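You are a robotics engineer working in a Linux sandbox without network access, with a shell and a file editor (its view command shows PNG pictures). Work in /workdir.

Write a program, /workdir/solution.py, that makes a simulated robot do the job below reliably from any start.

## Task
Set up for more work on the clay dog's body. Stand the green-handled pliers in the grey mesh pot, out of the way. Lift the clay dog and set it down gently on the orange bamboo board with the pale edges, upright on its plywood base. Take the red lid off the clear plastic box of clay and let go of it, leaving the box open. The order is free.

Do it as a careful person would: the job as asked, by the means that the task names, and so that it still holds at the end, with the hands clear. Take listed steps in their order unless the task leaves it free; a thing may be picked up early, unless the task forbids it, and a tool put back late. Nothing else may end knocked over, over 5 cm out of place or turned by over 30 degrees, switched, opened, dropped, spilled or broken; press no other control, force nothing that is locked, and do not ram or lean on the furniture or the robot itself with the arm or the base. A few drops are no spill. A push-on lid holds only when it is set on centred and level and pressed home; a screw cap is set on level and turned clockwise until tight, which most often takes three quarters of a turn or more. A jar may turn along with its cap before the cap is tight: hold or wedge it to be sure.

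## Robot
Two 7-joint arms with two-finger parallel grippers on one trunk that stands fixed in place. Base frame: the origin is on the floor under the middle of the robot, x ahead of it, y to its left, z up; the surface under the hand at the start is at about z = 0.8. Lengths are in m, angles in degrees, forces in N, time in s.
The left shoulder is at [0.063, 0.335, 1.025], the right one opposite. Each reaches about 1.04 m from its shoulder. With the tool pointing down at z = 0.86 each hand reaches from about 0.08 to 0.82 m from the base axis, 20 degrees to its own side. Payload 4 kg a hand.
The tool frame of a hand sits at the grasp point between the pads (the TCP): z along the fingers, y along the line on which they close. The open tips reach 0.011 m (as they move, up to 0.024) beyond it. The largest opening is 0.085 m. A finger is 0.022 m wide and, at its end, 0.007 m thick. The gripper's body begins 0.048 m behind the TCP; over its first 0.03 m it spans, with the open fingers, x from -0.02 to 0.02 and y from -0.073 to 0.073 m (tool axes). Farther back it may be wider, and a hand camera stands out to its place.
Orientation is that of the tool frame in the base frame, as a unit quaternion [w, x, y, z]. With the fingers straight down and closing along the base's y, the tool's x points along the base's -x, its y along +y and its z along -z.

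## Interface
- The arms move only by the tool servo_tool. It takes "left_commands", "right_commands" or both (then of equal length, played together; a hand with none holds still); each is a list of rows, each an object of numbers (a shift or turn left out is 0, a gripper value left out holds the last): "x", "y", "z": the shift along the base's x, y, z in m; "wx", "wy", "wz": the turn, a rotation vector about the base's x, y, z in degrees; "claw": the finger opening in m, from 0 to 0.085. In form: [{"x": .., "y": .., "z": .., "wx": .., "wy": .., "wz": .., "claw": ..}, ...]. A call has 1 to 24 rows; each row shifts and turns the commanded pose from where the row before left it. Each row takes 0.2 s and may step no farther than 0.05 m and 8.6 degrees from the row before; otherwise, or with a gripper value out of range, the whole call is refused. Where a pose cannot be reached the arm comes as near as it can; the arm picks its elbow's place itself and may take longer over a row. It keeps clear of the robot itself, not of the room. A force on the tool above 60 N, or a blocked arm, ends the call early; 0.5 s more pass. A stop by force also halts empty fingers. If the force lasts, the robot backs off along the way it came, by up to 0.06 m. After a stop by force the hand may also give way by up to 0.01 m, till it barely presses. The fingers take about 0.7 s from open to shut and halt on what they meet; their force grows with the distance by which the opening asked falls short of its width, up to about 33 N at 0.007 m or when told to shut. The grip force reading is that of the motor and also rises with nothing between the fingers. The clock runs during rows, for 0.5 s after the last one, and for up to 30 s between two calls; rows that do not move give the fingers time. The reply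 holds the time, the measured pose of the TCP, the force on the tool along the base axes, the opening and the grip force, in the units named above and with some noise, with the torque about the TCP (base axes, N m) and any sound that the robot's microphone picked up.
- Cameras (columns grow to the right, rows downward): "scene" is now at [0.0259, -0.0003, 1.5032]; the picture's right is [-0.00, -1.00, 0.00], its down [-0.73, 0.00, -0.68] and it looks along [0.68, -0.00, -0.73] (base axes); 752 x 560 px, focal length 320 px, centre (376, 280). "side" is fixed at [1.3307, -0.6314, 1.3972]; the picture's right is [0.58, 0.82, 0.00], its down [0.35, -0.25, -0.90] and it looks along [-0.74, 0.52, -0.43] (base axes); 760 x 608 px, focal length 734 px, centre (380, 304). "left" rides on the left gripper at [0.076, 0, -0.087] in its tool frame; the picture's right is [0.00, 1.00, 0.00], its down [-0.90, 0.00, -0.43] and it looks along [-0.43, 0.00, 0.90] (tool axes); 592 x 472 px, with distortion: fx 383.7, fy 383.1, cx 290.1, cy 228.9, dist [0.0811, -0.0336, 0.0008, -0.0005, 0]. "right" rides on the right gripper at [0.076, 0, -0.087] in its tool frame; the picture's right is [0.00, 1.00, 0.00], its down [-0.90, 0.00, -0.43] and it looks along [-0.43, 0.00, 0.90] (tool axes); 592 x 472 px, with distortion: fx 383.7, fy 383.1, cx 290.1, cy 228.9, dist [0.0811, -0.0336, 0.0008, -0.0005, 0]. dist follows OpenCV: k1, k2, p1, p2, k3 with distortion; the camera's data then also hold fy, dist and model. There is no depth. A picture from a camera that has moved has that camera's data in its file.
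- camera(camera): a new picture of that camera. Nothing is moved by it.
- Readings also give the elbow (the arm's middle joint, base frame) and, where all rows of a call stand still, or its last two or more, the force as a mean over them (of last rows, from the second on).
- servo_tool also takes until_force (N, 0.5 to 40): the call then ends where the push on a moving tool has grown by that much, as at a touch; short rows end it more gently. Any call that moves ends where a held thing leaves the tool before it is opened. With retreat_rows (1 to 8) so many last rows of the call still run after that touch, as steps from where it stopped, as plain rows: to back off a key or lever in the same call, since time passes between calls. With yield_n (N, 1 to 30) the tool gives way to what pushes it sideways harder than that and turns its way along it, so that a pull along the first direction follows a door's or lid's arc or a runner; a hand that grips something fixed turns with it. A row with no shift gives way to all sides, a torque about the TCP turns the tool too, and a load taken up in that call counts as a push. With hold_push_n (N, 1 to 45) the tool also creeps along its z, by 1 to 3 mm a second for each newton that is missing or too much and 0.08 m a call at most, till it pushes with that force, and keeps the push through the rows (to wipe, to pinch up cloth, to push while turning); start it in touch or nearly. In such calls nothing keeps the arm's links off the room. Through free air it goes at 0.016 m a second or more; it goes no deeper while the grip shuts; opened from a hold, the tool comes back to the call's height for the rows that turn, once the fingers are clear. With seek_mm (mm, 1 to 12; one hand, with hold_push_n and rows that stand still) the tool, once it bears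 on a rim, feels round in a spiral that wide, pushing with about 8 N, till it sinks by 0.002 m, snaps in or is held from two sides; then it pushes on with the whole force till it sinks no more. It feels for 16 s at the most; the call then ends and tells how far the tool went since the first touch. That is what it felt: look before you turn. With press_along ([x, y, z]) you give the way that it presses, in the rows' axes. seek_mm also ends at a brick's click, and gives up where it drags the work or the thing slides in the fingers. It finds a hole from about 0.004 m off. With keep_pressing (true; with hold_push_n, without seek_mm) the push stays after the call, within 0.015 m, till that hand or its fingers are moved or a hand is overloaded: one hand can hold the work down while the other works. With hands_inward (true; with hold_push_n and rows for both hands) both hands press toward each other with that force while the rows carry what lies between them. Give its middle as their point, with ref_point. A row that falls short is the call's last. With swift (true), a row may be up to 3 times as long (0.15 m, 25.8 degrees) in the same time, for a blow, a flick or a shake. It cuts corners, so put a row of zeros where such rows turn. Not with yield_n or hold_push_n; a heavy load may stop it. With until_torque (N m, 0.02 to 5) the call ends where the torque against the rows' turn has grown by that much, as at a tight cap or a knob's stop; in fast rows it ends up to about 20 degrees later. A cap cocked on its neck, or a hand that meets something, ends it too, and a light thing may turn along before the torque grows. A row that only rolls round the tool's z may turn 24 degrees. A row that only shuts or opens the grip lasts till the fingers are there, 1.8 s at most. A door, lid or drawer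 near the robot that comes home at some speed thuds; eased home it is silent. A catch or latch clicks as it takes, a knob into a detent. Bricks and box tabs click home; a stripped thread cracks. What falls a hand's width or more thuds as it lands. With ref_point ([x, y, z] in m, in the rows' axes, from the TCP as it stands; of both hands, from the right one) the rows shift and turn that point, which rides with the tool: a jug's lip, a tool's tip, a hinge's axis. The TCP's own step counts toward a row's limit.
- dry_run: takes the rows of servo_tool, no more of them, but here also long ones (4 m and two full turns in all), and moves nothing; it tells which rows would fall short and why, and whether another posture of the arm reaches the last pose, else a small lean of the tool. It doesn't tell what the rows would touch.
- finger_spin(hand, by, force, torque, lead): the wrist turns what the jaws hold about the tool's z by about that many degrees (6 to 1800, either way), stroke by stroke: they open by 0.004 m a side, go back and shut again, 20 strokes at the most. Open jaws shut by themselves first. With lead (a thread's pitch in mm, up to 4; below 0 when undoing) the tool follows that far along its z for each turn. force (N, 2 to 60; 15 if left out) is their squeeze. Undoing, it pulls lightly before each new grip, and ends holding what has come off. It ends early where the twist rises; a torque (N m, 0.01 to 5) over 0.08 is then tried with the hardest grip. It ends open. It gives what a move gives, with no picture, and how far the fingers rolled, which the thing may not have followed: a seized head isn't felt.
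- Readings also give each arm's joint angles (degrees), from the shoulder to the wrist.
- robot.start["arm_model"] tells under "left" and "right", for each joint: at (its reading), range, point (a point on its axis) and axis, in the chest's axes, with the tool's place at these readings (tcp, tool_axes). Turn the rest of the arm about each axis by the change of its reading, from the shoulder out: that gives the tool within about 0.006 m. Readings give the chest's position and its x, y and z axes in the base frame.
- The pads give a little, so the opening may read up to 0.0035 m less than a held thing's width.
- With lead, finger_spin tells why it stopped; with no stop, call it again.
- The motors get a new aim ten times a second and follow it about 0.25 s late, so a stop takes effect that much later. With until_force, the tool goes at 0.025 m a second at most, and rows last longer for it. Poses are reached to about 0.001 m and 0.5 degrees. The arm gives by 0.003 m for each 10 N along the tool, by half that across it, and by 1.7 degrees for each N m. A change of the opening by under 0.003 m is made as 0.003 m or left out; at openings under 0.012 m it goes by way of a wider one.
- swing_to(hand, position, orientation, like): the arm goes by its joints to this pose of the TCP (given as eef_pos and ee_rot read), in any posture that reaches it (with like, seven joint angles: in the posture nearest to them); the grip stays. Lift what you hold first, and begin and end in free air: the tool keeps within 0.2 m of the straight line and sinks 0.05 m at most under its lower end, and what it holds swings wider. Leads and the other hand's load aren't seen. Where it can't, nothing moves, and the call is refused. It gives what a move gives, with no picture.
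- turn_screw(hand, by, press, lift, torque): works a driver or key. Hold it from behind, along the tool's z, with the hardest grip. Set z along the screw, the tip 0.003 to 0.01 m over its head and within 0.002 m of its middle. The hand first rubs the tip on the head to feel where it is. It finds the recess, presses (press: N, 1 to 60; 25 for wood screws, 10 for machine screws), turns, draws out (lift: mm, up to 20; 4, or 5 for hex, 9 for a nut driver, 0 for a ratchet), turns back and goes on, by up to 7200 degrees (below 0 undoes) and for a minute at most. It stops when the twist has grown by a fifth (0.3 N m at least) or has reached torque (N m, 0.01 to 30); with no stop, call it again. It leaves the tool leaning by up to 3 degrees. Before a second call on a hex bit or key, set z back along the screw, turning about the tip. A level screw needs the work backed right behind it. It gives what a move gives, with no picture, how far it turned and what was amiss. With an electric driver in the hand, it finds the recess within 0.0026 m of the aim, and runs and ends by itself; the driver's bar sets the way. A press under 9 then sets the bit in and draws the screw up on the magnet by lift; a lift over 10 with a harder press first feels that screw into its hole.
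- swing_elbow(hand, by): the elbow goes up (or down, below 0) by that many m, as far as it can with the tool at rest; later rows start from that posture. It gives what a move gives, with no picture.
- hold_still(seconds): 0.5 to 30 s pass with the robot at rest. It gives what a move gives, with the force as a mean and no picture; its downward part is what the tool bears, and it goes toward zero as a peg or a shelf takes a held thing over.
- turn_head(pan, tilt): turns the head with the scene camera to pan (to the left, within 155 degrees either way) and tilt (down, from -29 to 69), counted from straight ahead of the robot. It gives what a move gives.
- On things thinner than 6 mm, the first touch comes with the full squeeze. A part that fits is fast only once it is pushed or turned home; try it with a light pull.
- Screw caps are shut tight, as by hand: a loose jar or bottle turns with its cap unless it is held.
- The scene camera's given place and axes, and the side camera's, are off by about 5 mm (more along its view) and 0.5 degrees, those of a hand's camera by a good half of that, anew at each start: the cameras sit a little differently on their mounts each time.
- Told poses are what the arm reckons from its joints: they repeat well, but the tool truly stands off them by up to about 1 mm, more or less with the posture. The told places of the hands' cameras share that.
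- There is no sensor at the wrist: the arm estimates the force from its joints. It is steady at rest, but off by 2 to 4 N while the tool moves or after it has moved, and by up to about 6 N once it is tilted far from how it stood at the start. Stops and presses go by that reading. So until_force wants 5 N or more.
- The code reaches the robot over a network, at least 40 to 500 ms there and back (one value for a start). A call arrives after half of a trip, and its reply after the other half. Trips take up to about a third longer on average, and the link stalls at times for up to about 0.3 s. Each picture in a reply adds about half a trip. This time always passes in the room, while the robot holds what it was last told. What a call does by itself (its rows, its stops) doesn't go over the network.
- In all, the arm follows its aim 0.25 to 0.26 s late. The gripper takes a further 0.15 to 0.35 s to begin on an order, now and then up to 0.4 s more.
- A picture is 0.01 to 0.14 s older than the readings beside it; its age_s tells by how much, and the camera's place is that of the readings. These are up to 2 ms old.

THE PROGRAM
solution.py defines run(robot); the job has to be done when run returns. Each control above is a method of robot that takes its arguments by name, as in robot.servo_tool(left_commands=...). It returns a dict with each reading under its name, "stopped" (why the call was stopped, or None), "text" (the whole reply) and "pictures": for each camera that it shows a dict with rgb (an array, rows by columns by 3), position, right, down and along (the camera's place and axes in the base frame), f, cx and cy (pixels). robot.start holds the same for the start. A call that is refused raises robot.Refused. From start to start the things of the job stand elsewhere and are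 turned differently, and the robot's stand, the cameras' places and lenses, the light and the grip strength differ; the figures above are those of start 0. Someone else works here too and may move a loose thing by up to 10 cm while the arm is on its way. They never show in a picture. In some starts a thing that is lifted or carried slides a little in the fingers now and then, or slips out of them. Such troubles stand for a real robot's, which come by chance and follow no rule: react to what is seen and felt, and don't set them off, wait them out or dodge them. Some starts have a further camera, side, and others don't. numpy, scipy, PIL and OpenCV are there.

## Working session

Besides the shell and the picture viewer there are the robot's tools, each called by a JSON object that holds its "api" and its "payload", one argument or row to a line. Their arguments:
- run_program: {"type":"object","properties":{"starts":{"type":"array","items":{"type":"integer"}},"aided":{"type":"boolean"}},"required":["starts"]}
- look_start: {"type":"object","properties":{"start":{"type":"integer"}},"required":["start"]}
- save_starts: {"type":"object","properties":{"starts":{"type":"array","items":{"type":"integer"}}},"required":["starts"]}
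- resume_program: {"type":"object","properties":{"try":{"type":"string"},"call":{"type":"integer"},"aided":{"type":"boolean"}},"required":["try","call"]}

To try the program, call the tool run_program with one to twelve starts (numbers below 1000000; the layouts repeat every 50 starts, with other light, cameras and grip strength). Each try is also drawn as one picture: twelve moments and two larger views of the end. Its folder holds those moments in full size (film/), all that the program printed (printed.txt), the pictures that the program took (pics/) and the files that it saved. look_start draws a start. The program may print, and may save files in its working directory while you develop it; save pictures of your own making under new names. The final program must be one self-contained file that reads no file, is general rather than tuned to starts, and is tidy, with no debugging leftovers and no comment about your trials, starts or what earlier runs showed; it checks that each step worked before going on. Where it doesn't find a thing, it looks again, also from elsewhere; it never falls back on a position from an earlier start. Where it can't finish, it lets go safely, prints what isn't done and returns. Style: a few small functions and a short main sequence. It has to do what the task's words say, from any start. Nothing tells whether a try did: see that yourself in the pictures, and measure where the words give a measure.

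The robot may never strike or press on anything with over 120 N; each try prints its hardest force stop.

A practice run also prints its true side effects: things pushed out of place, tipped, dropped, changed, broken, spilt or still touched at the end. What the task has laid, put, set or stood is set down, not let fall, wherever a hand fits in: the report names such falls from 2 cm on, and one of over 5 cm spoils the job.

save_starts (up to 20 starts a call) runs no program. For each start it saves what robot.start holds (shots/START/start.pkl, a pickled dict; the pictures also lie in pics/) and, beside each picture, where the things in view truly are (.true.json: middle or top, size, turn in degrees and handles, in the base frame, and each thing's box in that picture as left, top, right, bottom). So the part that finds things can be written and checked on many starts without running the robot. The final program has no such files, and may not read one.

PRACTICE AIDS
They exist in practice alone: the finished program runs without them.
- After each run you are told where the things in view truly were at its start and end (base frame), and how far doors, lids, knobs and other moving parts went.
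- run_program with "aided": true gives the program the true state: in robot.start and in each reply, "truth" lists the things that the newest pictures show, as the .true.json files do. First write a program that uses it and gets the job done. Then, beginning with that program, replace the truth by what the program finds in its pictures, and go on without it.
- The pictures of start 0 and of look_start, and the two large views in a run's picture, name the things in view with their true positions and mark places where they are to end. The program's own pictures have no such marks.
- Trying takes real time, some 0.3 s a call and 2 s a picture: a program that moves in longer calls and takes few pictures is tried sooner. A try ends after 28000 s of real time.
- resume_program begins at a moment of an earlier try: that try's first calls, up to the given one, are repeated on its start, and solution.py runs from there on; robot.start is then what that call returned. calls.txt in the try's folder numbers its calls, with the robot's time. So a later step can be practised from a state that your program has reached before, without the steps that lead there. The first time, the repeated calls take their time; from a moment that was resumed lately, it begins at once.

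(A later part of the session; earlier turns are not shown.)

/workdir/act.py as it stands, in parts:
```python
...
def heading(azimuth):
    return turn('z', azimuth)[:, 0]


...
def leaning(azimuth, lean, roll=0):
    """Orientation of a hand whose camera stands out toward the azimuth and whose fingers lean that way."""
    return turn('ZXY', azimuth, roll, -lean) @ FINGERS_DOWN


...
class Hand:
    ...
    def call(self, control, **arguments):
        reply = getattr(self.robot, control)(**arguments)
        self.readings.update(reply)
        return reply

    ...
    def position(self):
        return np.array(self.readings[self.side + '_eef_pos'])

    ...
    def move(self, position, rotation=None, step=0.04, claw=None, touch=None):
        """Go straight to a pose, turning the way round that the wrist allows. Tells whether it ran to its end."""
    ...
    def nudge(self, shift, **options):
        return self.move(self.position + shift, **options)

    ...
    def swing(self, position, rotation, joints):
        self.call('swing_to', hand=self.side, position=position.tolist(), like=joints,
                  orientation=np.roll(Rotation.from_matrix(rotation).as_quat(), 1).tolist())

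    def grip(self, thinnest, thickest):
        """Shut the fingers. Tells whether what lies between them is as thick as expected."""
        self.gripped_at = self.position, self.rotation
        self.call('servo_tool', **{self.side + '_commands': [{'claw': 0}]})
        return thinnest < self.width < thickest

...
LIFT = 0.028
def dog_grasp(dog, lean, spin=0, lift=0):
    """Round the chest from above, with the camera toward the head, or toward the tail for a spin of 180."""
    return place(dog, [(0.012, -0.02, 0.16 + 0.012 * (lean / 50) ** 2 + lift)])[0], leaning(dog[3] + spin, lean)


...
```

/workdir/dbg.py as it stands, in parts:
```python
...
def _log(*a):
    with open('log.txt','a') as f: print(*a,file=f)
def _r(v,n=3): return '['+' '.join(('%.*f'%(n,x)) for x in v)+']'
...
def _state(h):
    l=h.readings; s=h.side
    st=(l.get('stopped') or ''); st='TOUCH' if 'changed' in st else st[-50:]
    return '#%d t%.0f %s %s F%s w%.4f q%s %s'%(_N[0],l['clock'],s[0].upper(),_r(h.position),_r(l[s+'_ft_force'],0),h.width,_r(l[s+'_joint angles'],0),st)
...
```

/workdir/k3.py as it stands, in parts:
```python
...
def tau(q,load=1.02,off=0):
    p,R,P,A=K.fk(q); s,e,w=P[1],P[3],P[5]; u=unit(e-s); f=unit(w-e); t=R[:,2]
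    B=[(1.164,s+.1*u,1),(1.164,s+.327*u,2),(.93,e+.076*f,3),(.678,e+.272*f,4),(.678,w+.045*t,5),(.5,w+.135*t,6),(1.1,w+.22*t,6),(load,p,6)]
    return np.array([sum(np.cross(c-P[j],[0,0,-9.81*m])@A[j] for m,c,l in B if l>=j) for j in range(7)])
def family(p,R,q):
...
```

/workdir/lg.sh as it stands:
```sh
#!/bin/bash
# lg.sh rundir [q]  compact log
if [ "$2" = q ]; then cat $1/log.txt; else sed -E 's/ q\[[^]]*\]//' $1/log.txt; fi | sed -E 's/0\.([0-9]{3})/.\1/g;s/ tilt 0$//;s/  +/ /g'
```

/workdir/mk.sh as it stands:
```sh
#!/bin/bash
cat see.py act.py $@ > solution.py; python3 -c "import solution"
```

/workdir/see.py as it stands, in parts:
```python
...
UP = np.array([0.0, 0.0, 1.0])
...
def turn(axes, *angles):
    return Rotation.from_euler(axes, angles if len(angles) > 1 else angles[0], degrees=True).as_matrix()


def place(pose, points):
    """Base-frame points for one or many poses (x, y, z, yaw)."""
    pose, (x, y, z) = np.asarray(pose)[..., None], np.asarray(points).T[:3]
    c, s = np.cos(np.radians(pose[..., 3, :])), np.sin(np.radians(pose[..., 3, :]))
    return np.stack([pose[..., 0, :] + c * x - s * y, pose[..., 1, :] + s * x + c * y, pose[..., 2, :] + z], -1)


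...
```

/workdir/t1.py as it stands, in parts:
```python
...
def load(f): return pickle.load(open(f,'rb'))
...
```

```bash
cd /workdir && cat > k4.py <<'EOF'
from k3 import *
sh=np.array([.063,.335,1.025])
PL=[(x,y,0) for x in(-.12,.12) for y in(-.062,.04)]
def goal(b,hd,m=.008):
    c=(place([0,0,0,hd-b[3]],PL))[:,:2]
    o=np.array([-.175+m-c[:,0].min(),.1175-m-c[:,1].max(),0])
    if o[1]+c[:,1].min()<-.1175+m-1e-6: return None
    return np.r_[b[:3]+turn('z',b[3])@o,hd]
def best(p,R):
    F=[x for x in family(p,R,[10,50,0,50,40,30,-20]) if K.fk(x)[2][3][2]>1.05]
    if not F: return 'unreach'
    T=[tau(x)[1] for x in F]; top=int(np.argmax([K.fk(x)[2][3][2] for x in F])); i=int(np.argmin(T))
    return 'top %.1f min %.1f q%s str %.3f'%(T[top],T[i],np.round(np.degrees(F[i])).astype(int),np.linalg.norm(p-R[:,2]*.309-sh))
for b in ([.938,.052,.866,21],):
    b=np.array(b)
    for hd in (21,11,1):
        for lean in (48,56,64):
            g=goal(b,hd); p,R=dog_grasp(g,lean,lift=.022); print('top',hd,lean,np.round(p,3),best(p,R))
    for hd in (21,31,41,51):
        for tilt in (0,15,30):
            g=goal(b,hd); R=leaning(hd-90,90-tilt)@turn('z',90); p=place(g,[(0,-.02,.172)])[0]; print('side',hd,tilt,np.round(p,3),best(p,R))
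EOF
python3 k4.py
```

```text
top 21 48 [0.888 0.086 1.059] unreach
top 21 56 [0.888 0.086 1.063] top 37.6 min 36.2 q[ 45  69  82  32 -39  57 -39] str 0.710
top 21 64 [0.888 0.086 1.068] top 37.1 min 34.7 q[ 51  71  84  44 -36  45 -41] str 0.688
top 11 48 [0.9   0.067 1.059] top 38.7 min 38.3 q[ 35  68  79  18 -51  65 -29] str 0.728
top 11 56 [0.9   0.067 1.063] top 37.7 min 36.1 q[ 46  68  81  38 -50  49 -23] str 0.699
top 11 64 [0.9   0.067 1.068] top 37.2 min 34.6 q[ 52  70  84  50 -51  36 -21] str 0.674
top 1 48 [0.908 0.049 1.059] top 38.9 min 38.3 q[ 36  67  78  24 -59  60 -14] str 0.722
top 1 56 [0.908 0.049 1.063] top 37.9 min 36.2 q[ 45  67  81  43 -64  45  -5] str 0.690
top 1 64 [0.908 0.049 1.068] top 37.2 min 34.7 q[ 51  68  82  54 -71  33   3] str 0.662
side 21 0 [0.876 0.081 1.038] top 38.4 min 36.6 q[-16  87 -79  31 167 -54   4] str 0.704
side 21 15 [0.876 0.081 1.038] top 38.4 min 37.2 q[-12  80 -70  25 176 -59 -11] str 0.713
side 21 30 [0.876 0.081 1.038] unreach
side 31 0 [0.892 0.066 1.038] top 38.0 min 35.1 q[-19  87 -82  47 166 -32   7] str 0.670
side 31 15 [0.892 0.066 1.038] top 38.0 min 35.8 q[-15  76 -68  42 174 -37 -14] str 0.681
side 31 30 [0.892 0.066 1.038] top 38.5 min 37.7 q[ -6  70 -50  27 176 -54 -29] str 0.712
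side 41 0 [0.902 0.051 1.038] top 37.7 min 34.2 q[-19  87 -84  58 156 -11  18] str 0.639
side 41 15 [0.902 0.051 1.038] top 37.6 min 35.0 q[-15  73 -66  53 176 -18 -22] str 0.653
side 41 30 [0.902 0.051 1.038] top 38.2 min 37.1 q[ -5  64 -42  39 174 -37 -38] str 0.689
side 51 0 [0.908 0.038 1.038] top 37.5 min 33.9 q[-17  87 -85  66  17 -10 158] str 0.614
side 51 15 [0.908 0.038 1.038] top 37.3 min 34.8 q[-12  68 -60  61 234  -2 -88] str 0.630
side 51 30 [0.908 0.038 1.038] top 37.9 min 37.0 q[  0  59 -34  47 176 -24 -52] str 0.671
```

```bash
cd /workdir
python3 - <<'EOF'
import json,glob
o={}
for s in range(30):
    for f in glob.glob(f'/workdir/shots/{s}/**/*scene*.true.json',recursive=True):
        j=json.load(open(f)); j=j.get('things',j) if isinstance(j,dict) else j
        for t in j:
            if t['name']=='bamboo board': o.setdefault(tuple(t['centre'][:2]),[]).append(s)
print(sorted(o.items()))
EOF
cat > x1.py <<'EOF'
def run(robot):
    readings=dict(robot.start); h=Hand(robot,'left',readings); _N[0]=112
    dog=np.array([.551,-.209,.8,-42]); board=np.array([.938,.052,.866,21])   # pretend the farthest board: only hover there
    def el(n): _log(n,_state(h),'elbow',_r(h.readings['left_elbow'],2))
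    h.swing(h.position,h.rotation,(h.joints+[25,0,35,0,0,0,0]).tolist()); el('preset')
    lean=56; p,R=dog_grasp(dog,lean)
    h.move(p+UP*.13,R); el('hover'); h.move(p-UP*.012,R,step=.02,touch=5); el('down'); h.nudge(UP*.002); h.grip(.04,.06)
    up=h.position[2]-p[2]
    h.nudge(UP*.095,step=.01); el('up')
    goal=np.r_[board[:3]+turn('z',21)@[-.037,.035,0],6]
    h.move(*dog_grasp(goal-[.18,.17,0,0],lean,lift=LIFT+up),step=.022); el('half')
    h.call('swing_elbow',hand='left',by=-0.15); el('swung')
    for k in (.5,.25,.1,0):
        h.move(*dog_grasp(goal-np.array([.18,.17,0,0])*k,lean,lift=LIFT+up+.01),step=.022); el('go')
    h.call('hold_still',seconds=2); el('still')
    h.nudge(UP*.015,step=.005); el('rise')
    h.nudge(heading(-17)*.015,step=.005); el('further')
    h.nudge(heading(-17)*.015,step=.005); el('further')
EOF
./mk.sh dbg.py x1.py
```

```text
[((0.838, 0.052), [7, 27, 28]), ((0.838, 0.102), [0, 3, 12, 14, 15]), ((0.838, 0.152), [8]), ((0.888, 0.052), [1, 4, 6, 11, 23]), ((0.888, 0.102), [5, 16, 17, 19, 20, 21, 24]), ((0.888, 0.152), [25]), ((0.938, 0.052), [13, 22, 26, 29]), ((0.938, 0.102), [9, 10, 18]), ((0.938, 0.152), [2])]
```

{"api": "resume_program", "payload": {
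  "try": "017_start9",
  "call": 112,
  "aided": true
}}

```text
start 9: the program ran to its end; ended at 231 s after 16 calls; force stops 0; side effects: dog model is still touched; picture: runs/018_start9/film.png
truly, at the start (base frame, m): long-nosed pliers middle [0.843, 0.158, 0.871], turned -121.0 degrees; tool pot middle [0.532, 0.27, 0.849], turned -10.0 degrees; clay dog model middle [0.465, -0.22, 0.923], turned 18.0 degrees; bamboo board middle [0.938, 0.102, 0.86], turned -69.0 degrees; scrap box middle [0.52, 0.07, 0.83], turned 0.0 degrees; clay strip middle [0.486, -0.163, 0.823]; lid middle [0.52, 0.07, 0.859], turned 0.0 degrees; thick clay roll middle [0.518, 0.072, 0.82]; steel spatula middle [0.795, -0.138, 0.858], turned -95.0 degrees
truly, at the end (base frame, m): long-nosed pliers middle [0.541, 0.283, 0.884], turned -164.0 degrees; tool pot middle [0.531, 0.269, 0.849], turned -9.0 degrees; clay dog model middle [0.828, 0.007, 0.988], turned -125.0 degrees; bamboo board middle [0.942, 0.104, 0.86], turned -70.0 degrees; scrap box middle [0.52, 0.07, 0.83], turned 0.0 degrees; clay strip middle [0.846, -0.049, 0.889]; clay twist middle [0.938, -0.121, 0.862]; plywood turntable middle [1.037, -0.051, 0.846], turned to -1.5 degrees (shut 0.0, open 360.0); pale ribbon tool middle [1.138, 0.008, 0.864], turned -45.0 degrees; dark loop tool middle [1.128, 0.095, 0.868], turned -70.0 degrees; purple clay shaper middle [0.838, -0.131, 0.858], turned -108.0 degrees; steel spatula middle [0.793, -0.132, 0.858], turned -96.0 degrees; clay nugget middle [0.858, -0.201, 0.86]; brown wooden board middle [1.061, -0.195, 0.864], turned -69.0 degrees; muscle chart middle [1.044, -0.22, 0.873], its own corners [[0.88, -0.157, 0.874], [0.942,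 -0.363, 0.873], [1.209, -0.283, 0.872], [1.147, -0.076, 0.873]], 100% lying open; clay crumb middle [0.88, -0.251, 0.857], turned -21.0 degrees
truly, parts that move: pliers arm turns from 0 (shut) to 32 (open) degrees: 0 at the start, 0 to 32 on the way, 26.7 at the end; plywood turntable turns from 0 (shut) to 360 (open) degrees: 0 at the start, -1.5 to 0.7 on the way, -1.5 at the end; left bench drawer slides from 0 (shut) to 360 (open) mm: 0 at the start, 0 to 0 on the way, 0 at the end; middle bench drawer slides from 0 (shut) to 360 (open) mm: 0 at the start, 0 to 0 on the way, 0 at the end; calipers leg turns from -10 (shut) to 70 (open) degrees: 0 at the start, 0 to 0 on the way, 0 at the end
```

```bash
cd /workdir && ./lg.sh runs/018_start9 q | grep -v "^run #" | cut -c1-170; ./lg.sh runs/018_start9 q | grep  "ERR" | cut -c1-170
```

```text
run swing #113 t196 L [.502 -.196 1.194] F[1 -1 0] w.0851 q[54 33 10 42 -6 76 1] 
preset #113 t196 L [.502 -.196 1.194] F[1 -1 0] w.0851 q[54 33 10 42 -6 76 1] elbow [0.20 0.15 1.38]
hover #114 t198 L [.547 -.231 1.105] F[1 -1 1] w.0851 q[64 28 18 85 1 12 -11] elbow [0.15 0.15 1.39]
down #115 t205 L [.546 -.232 .973] F[1 -1 1] w.0851 q[64 38 18 95 -1 -7 -13] TOUCH elbow [0.18 0.10 1.35]
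run GRIP True #117 t208 L [.547 -.232 .975] F[2 0 2] w.0509 q[64 38 18 95 -0 -7 -13] 
up #118 t211 L [.546 -.232 1.070] F[0 -1 -6] w.0509 q[64 30 18 88 0 8 -12] elbow [0.16 0.14 1.39]
half #119 t214 L [.725 -.116 1.068] F[1 -2 -7] w.0509 q[70 57 59 53 -6 45 -50] elbow [0.19 -0.00 1.25]
swung #120 t218 L [.725 -.117 1.068] F[1 -1 -9] w.0509 q[72 78 115 53 -74 65 -23] elbow [0.20 -0.06 1.10]
go #121 t220 L [.815 -.032 1.082] F[0 -1 0] w.0000 q[60 75 110 50 -78 60 -15] e tool; the commanded pose is now the measured one elbow [0.28 -0.02 1.13]
go #122 t221 L [.860 .010 1.079] F[-0 -1 -1] w.0000 q[53 74 107 44 -79 58 -13] elbow [0.32 0.01 1.14]
go #123 t222 L [.887 .037 1.079] F[0 -1 0] w.0000 q[48 74 107 41 -81 58 -12] elbow [0.34 0.04 1.13]
go #124 t224 L [.904 .052 1.081] F[-0 0 3] w.0000 q[44 73 106 37 -81 58 -13] elbow [0.36 0.06 1.14]
still #125 t227 L [.904 .051 1.081] F[0 0 3] w.0000 q[44 73 106 37 -81 58 -13] elbow [0.36 0.06 1.14]
rise #126 t228 L [.905 .051 1.095] F[1 -1 0] w.0000 q[43 72 106 34 -80 59 -14] elbow [0.36 0.06 1.15]
further #127 t230 L [.918 .048 1.095] F[-0 -0 1] w.0000 q[39 72 106 25 -79 60 -20] elbow [0.38 0.09 1.15]
further #128 t231 L [.933 .042 1.095] F[0 -1 2] w.0000 q[31 70 107 6 -77 63 -32] elbow [0.41 0.14 1.16]
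```

```bash
cd /workdir && grep "SEE.*dog" runs/017_start6/log.txt | sed -n 4p; sed -i 's/_N\[0\]=112/_N[0]=91/; s/dog=np.array(\[.551,-.209,.8,-42\])/dog=DOGPOSE/' x1.py; python3 - <<'EOF'
import re
l=[x for x in open('/workdir/runs/017_start6/log.txt') if 'SEE' in x and 'dog' in x][3]
m=re.search(r'#(\d+) dog \[(.*?)\] (\S+)',l); s=open('/workdir/x1.py').read().replace('DOGPOSE','np.array([%s,%s])'%(','.join(m[2].split()),m[3])); open('/workdir/x1.py','w').write(s); print(m[1])
EOF
./mk.sh dbg.py x1.py
```

```text
  SEE #91 dog [0.503 -0.251 0.800] 316 score 0.90 err [-3.0 3.8 0.0] -1.8 tilt 0
91
```

{"api": "resume_program", "payload": {
  "try": "017_start6",
  "call": 91
}}

```text
start 6: the program ran to its end; ended at 236 s after 16 calls; force stops 0; side effects: dog model is still touched; picture: runs/019_start6/film.png
truly, at the start (base frame, m): long-nosed pliers middle [0.793, 0.108, 0.871], turned -121.0 degrees; tool pot middle [0.443, 0.132, 0.849], turned 84.0 degrees; clay dog model middle [0.483, -0.389, 0.923], turned 180.0 degrees; bamboo board middle [0.888, 0.052, 0.86], turned -69.0 degrees; scrap box middle [0.47, 0.02, 0.83], turned 0.0 degrees; lid middle [0.47, 0.02, 0.859], turned 0.0 degrees; thick clay roll middle [0.468, 0.022, 0.82]; clay strip middle [0.444, -0.436, 0.823]
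truly, at the end (base frame, m): long-nosed pliers middle [0.455, 0.139, 0.882], turned -143.0 degrees; tool pot middle [0.442, 0.131, 0.849], turned 84.0 degrees; clay dog model middle [0.927, 0.063, 0.991], turned -85.0 degrees; bamboo board middle [0.889, 0.053, 0.86], turned -69.0 degrees; scrap box middle [0.47, 0.02, 0.83], turned 0.0 degrees; clay strip middle [0.978, 0.033, 0.889]; dark loop tool middle [1.076, 0.046, 0.868], turned -69.0 degrees; pale ribbon tool middle [1.087, -0.041, 0.864], turned -44.0 degrees; plywood turntable middle [0.987, -0.101, 0.846], turned to -0.7 degrees (shut 0.0, open 360.0); clay twist middle [0.889, -0.172, 0.862]; purple clay shaper middle [0.789, -0.184, 0.858], turned -107.0 degrees; brown wooden board middle [1.013, -0.244, 0.864], turned -68.0 degrees; steel spatula middle [0.744, -0.185, 0.858], turned -96.0 degrees; muscle chart middle [0.997, -0.27, 0.873], its own corners [[0.831, -0.209, 0.874], [0.896, -0.415, 0.873], [1.162, -0.331, 0.872], [1.097, -0.125, 0.873]], 100% lying open; clay nugget middle [0.811, -0.253, 0.86]; clay crumb middle [0.833, -0.304, 0.857], turned -21.0 degrees
truly, parts that move: pliers arm turns from 0 (shut) to 32 (open) degrees: 0 at the start, 0 to 2.4 on the way, 0.1 at the end; plywood turntable turns from 0 (shut) to 360 (open) degrees: 0 at the start, -0.7 to 0.4 on the way, -0.7 at the end; middle bench drawer slides from 0 (shut) to 360 (open) mm: 0 at the start, 0 to 0 on the way, 0 at the end; left bench drawer slides from 0 (shut) to 360 (open) mm: 0 at the start, 0 to 0 on the way, 0 at the end; calipers leg turns from -10 (shut) to 70 (open) degrees: 0 at the start, 0 to 0 on the way, 0 at the end; right bench drawer slides from 0 (shut) to 360 (open) mm: 0 at the start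, 0 to 0 on the way, 0 at the end
```

```bash
cd /workdir && ./lg.sh runs/019_start6 q | grep -v "^run #" | cut -c1-170; ./lg.sh runs/019_start6 q | grep  "ERR" | cut -c1-170
```

```text
run swing #92 t197 L [.460 -.233 1.149] F[1 -1 -1] w.0851 q[48 33 -16 51 13 68 -8] 
preset #92 t197 L [.460 -.233 1.149] F[1 -1 -1] w.0851 q[48 33 -16 51 13 68 -8] elbow [0.22 0.16 1.38]
hover #93 t199 L [.498 -.274 1.106] F[3 -1 -4] w.0851 q[64 29 8 83 32 16 -42] elbow [0.15 0.15 1.39]
down #94 t205 L [.498 -.274 .972] F[3 -1 -2] w.0851 q[78 41 31 94 29 -6 -51] TOUCH elbow [0.12 0.06 1.34]
run GRIP True #96 t209 L [.498 -.274 .975] F[2 2 -1] w.0512 q[78 40 31 94 29 -6 -51] 
up #97 t212 L [.499 -.273 1.070] F[2 -1 -14] w.0508 q[68 31 15 86 31 11 -44] elbow [0.15 0.13 1.38]
half #98 t216 L [.725 -.118 1.069] F[2 -4 -11] w.0508 q[63 51 35 53 23 46 -65] elbow [0.22 0.04 1.28]
swung #99 t221 L [.725 -.117 1.070] F[2 -4 -12] w.0508 q[74 66 85 54 -40 50 -33] elbow [0.18 -0.04 1.19]
go #100 t223 L [.815 -.033 1.079] F[1 -4 -12] w.0508 q[60 63 78 50 -42 46 -25] elbow [0.25 0.01 1.21]
go #101 t224 L [.859 .009 1.080] F[2 -3 -11] w.0508 q[53 64 76 45 -45 46 -21] elbow [0.30 0.03 1.21]
go #102 t226 L [.887 .037 1.078] F[1 -3 -11] w.0508 q[48 64 74 41 -45 46 -19] elbow [0.33 0.06 1.20]
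go #103 t228 L [.905 .052 1.077] F[1 -3 -12] w.0508 q[44 65 73 37 -46 47 -19] elbow [0.34 0.07 1.20]
still #104 t231 L [.905 .052 1.077] F[1 -4 -12] w.0508 q[44 65 73 37 -46 47 -19] elbow [0.34 0.07 1.20]
rise #105 t232 L [.905 .051 1.081] F[3 -4 -13] w.0508 q[43 65 73 34 -45 49 -20] elbow [0.35 0.08 1.20]
further #106 t234 L [.922 .047 1.043] F[2 -3 -10] w.0508 q[39 69 72 26 -44 51 -24] locked; the commanded pose is now the measured one elbow [0.37 0.09 1.17]
further #107 t236 L [.936 .042 1.043] F[0 -3 -7] w.0508 q[32 72 73 10 -43 58 -31] elbow [0.41 0.13 1.15]
run #105 t232 L [.905 .051 1.081] F[3 -4 -13] w.0508 q[43 65 73 34 -45 49 -20] ERR 11 1
```

```bash
cd /workdir
cat > k5.py <<'EOF'
from k3 import *
sh=np.array([.063,.335,1.025])
PL=[(x,y,0) for x in(-.12,.12) for y in(-.062,.04)]
def goal(b,hd,m=.01):
    c=(place([0,0,0,hd-b[3]],PL))[:,:2]
    o=np.array([-.175+m-c[:,0].min(),.1175-m-c[:,1].max(),0])
    return np.r_[b[:3]+turn('z',b[3])@o,hd],o
def sg(g,tilt,lift): return place(g,[(.008,-.017,.152+lift)])[0],leaning(g[3]+90,90-tilt)@turn('z',-90)
b=np.array([.938,.052,.866,21])
for hd in (211,221,231):
    for tilt in (5,20):
        g,o=goal(b,hd); p,R=sg(g,tilt,.028); F=family(p,R,[10,55,0,55,70,-35,-140]); print(hd,tilt,np.round(o[:2],3),np.round(p,3))
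        for q3 in (0,-30,-55):
            x=min(F,key=lambda x:abs(np.degrees(x[2])-q3)); print('    ',np.round(np.degrees(x)).astype(int),np.round(K.fk(x)[2][3],2),np.round(tau(x)[1:6],1))
for st in ((.45,-.15),(.55,-.25)):
    p,R=sg(np.array([*st,.8,225]),15,0)
    for d in (0,.08):
        x=K.ik(p-R[:,2]*d,R,np.radians([50,30,0,110,0,-45,-90])); print(st,None if x is None else (np.round(np.degrees(x)),np.round(K.fk(x)[2][[3,5]],2).tolist()))
EOF
python3 k5.py
```

```text
211 5 [-0.036  0.026] [0.88  0.073 1.046]
     [  -1   64    0   52   81  -61 -153] [0.44 0.34 1.21] [37.2  5.5 14.6  5.   2.9]
     [ -11   67  -30   51  105  -47 -154] [0.44 0.41 1.19] [35.8 10.7 13.2  4.2  2.8]
     [ -18   74  -55   51  133  -37 -162] [0.44 0.46 1.15] [34.7 14.   9.5  3.6  2. ]
211 20 [-0.036  0.026] [0.88  0.073 1.046]Traceback (most recent call last):
  File "/workdir/k5.py", line 14, in <module>
    x=min(F,key=lambda x:abs(np.degrees(x[2])-q3)); print('    ',np.round(np.degrees(x)).astype(int),np.round(K.fk(x)[2][3],2),np.round(tau(x)[1:6],1))
ValueError: min() iterable argument is empty
```

```bash
cd /workdir && sed -i 's/F=family(p,R,\[10,55,0,55,70,-35,-140\])/F=family(p,R,[0,60,0,50,85,-55,-150]) or family(p,R,[-8,66,-25,50,105,-45,-150]) or family(p,R,[10,55,0,55,70,-35,-140])/; s/for q3 in (0,-30,-55):/for q3 in (0,-30,-55)*bool(F):/; s/(5,20)/(5,15)/' k5.py && python3 k5.py
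```

```text
211 5 [-0.036  0.026] [0.88  0.073 1.046]
     [  -1   64   -1   52   81  -60 -153] [0.44 0.34 1.21] [37.2  5.7 14.6  5.   2.9]
     [ -12   67  -31   51  106  -47 -154] [0.44 0.41 1.19] [35.8 10.8 13.1  4.2  2.8]
     [ -18   74  -55   51  133  -36 -163] [0.44 0.46 1.15] [34.7 14.1  9.4  3.6  1.9]
211 15 [-0.036  0.026] [0.88  0.073 1.046]
     [   0   61   -1   48   96  -56 -167] [0.43 0.34 1.23] [37.1  5.3 15.2  5.   1.4]
     [ -10   64  -30   47  123  -45 -172] [0.43 0.4  1.21] [36.   9.9 14.   4.3  0.8]
     [ -10   64  -31   47  125  -44 -173] [0.43 0.4  1.21] [35.9 10.1 13.8  4.3  0.8]
221 5 [-0.031  0.008] [0.889 0.056 1.046]
     [   4   59    0   63   67  -50 -142] [0.42 0.31 1.24] [36.8  4.5 15.2  3.9  4. ]
     [  -9   63  -30   62   85  -35 -136] [0.43 0.39 1.22] [35.3 10.3 13.8  2.7  4.5]
     [ -17   70  -54   62  106  -21 -138] [0.44 0.45 1.17] [34.  14.4 10.1  1.7  4.3]
221 15 [-0.031  0.008] [0.889 0.056 1.046]
     [   4   56   -1   59   86  -43 -159] [0.41 0.31 1.26] [36.7  4.3 15.9  3.9  2.2]
     [  -8   60  -30   58  110  -29 -162] [0.42 0.39 1.24] [35.4  9.7 14.7  2.8  1.9]
     [ -13   64  -46   58  131  -21 -172] [0.43 0.42 1.21] [34.6 12.3 12.6  2.3  0.9]
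231 5 [-0.03  -0.006] [0.894 0.04  1.046]
     [   9   56    0   70   48  -42 -127] [0.41 0.28 1.26] [36.6  3.3 15.7  2.6  5.1]
     [  -5   60  -30   70   53  -29 -109] [0.42 0.37 1.24] [35.2  9.5 14.3  1.   6.1]
     [-14  68 -55  69  47 -17 -83] [0.44 0.43 1.19] [33.8 14.1 10.6 -0.2  6.4]
231 15 [-0.03  -0.006] [0.894 0.04  1.046]
     [   9   53    0   66   69  -30 -148] [0.39 0.28 1.28] [36.5  3.  16.5  2.7  3.3]
     [  -4   57  -31   65   79  -15 -136] [0.41 0.36 1.26] [35.2  9.  15.2  1.2  4.3]
     [ -12   64  -55   65   74   -2 -113] [0.43 0.42 1.21] [34.  13.2 11.6  0.1  5.7]
(0.45, -0.15) (array([ 58.,  41.,  -0., 133., -14., -69., -88.]), [[0.21, 0.1, 1.34], [0.22, 0.07, 1.03]])
(0.45, -0.15) None
(0.55, -0.25) (array([ 55.,  47.,   2., 107., -11., -49., -86.]), [[0.24, 0.08, 1.31], [0.32, -0.03, 1.03]])
(0.55, -0.25) (array([ 57.,  39.,   1., 121., -13., -56., -86.]), [[0.21, 0.11, 1.35], [0.27, 0.02, 1.05]])
```

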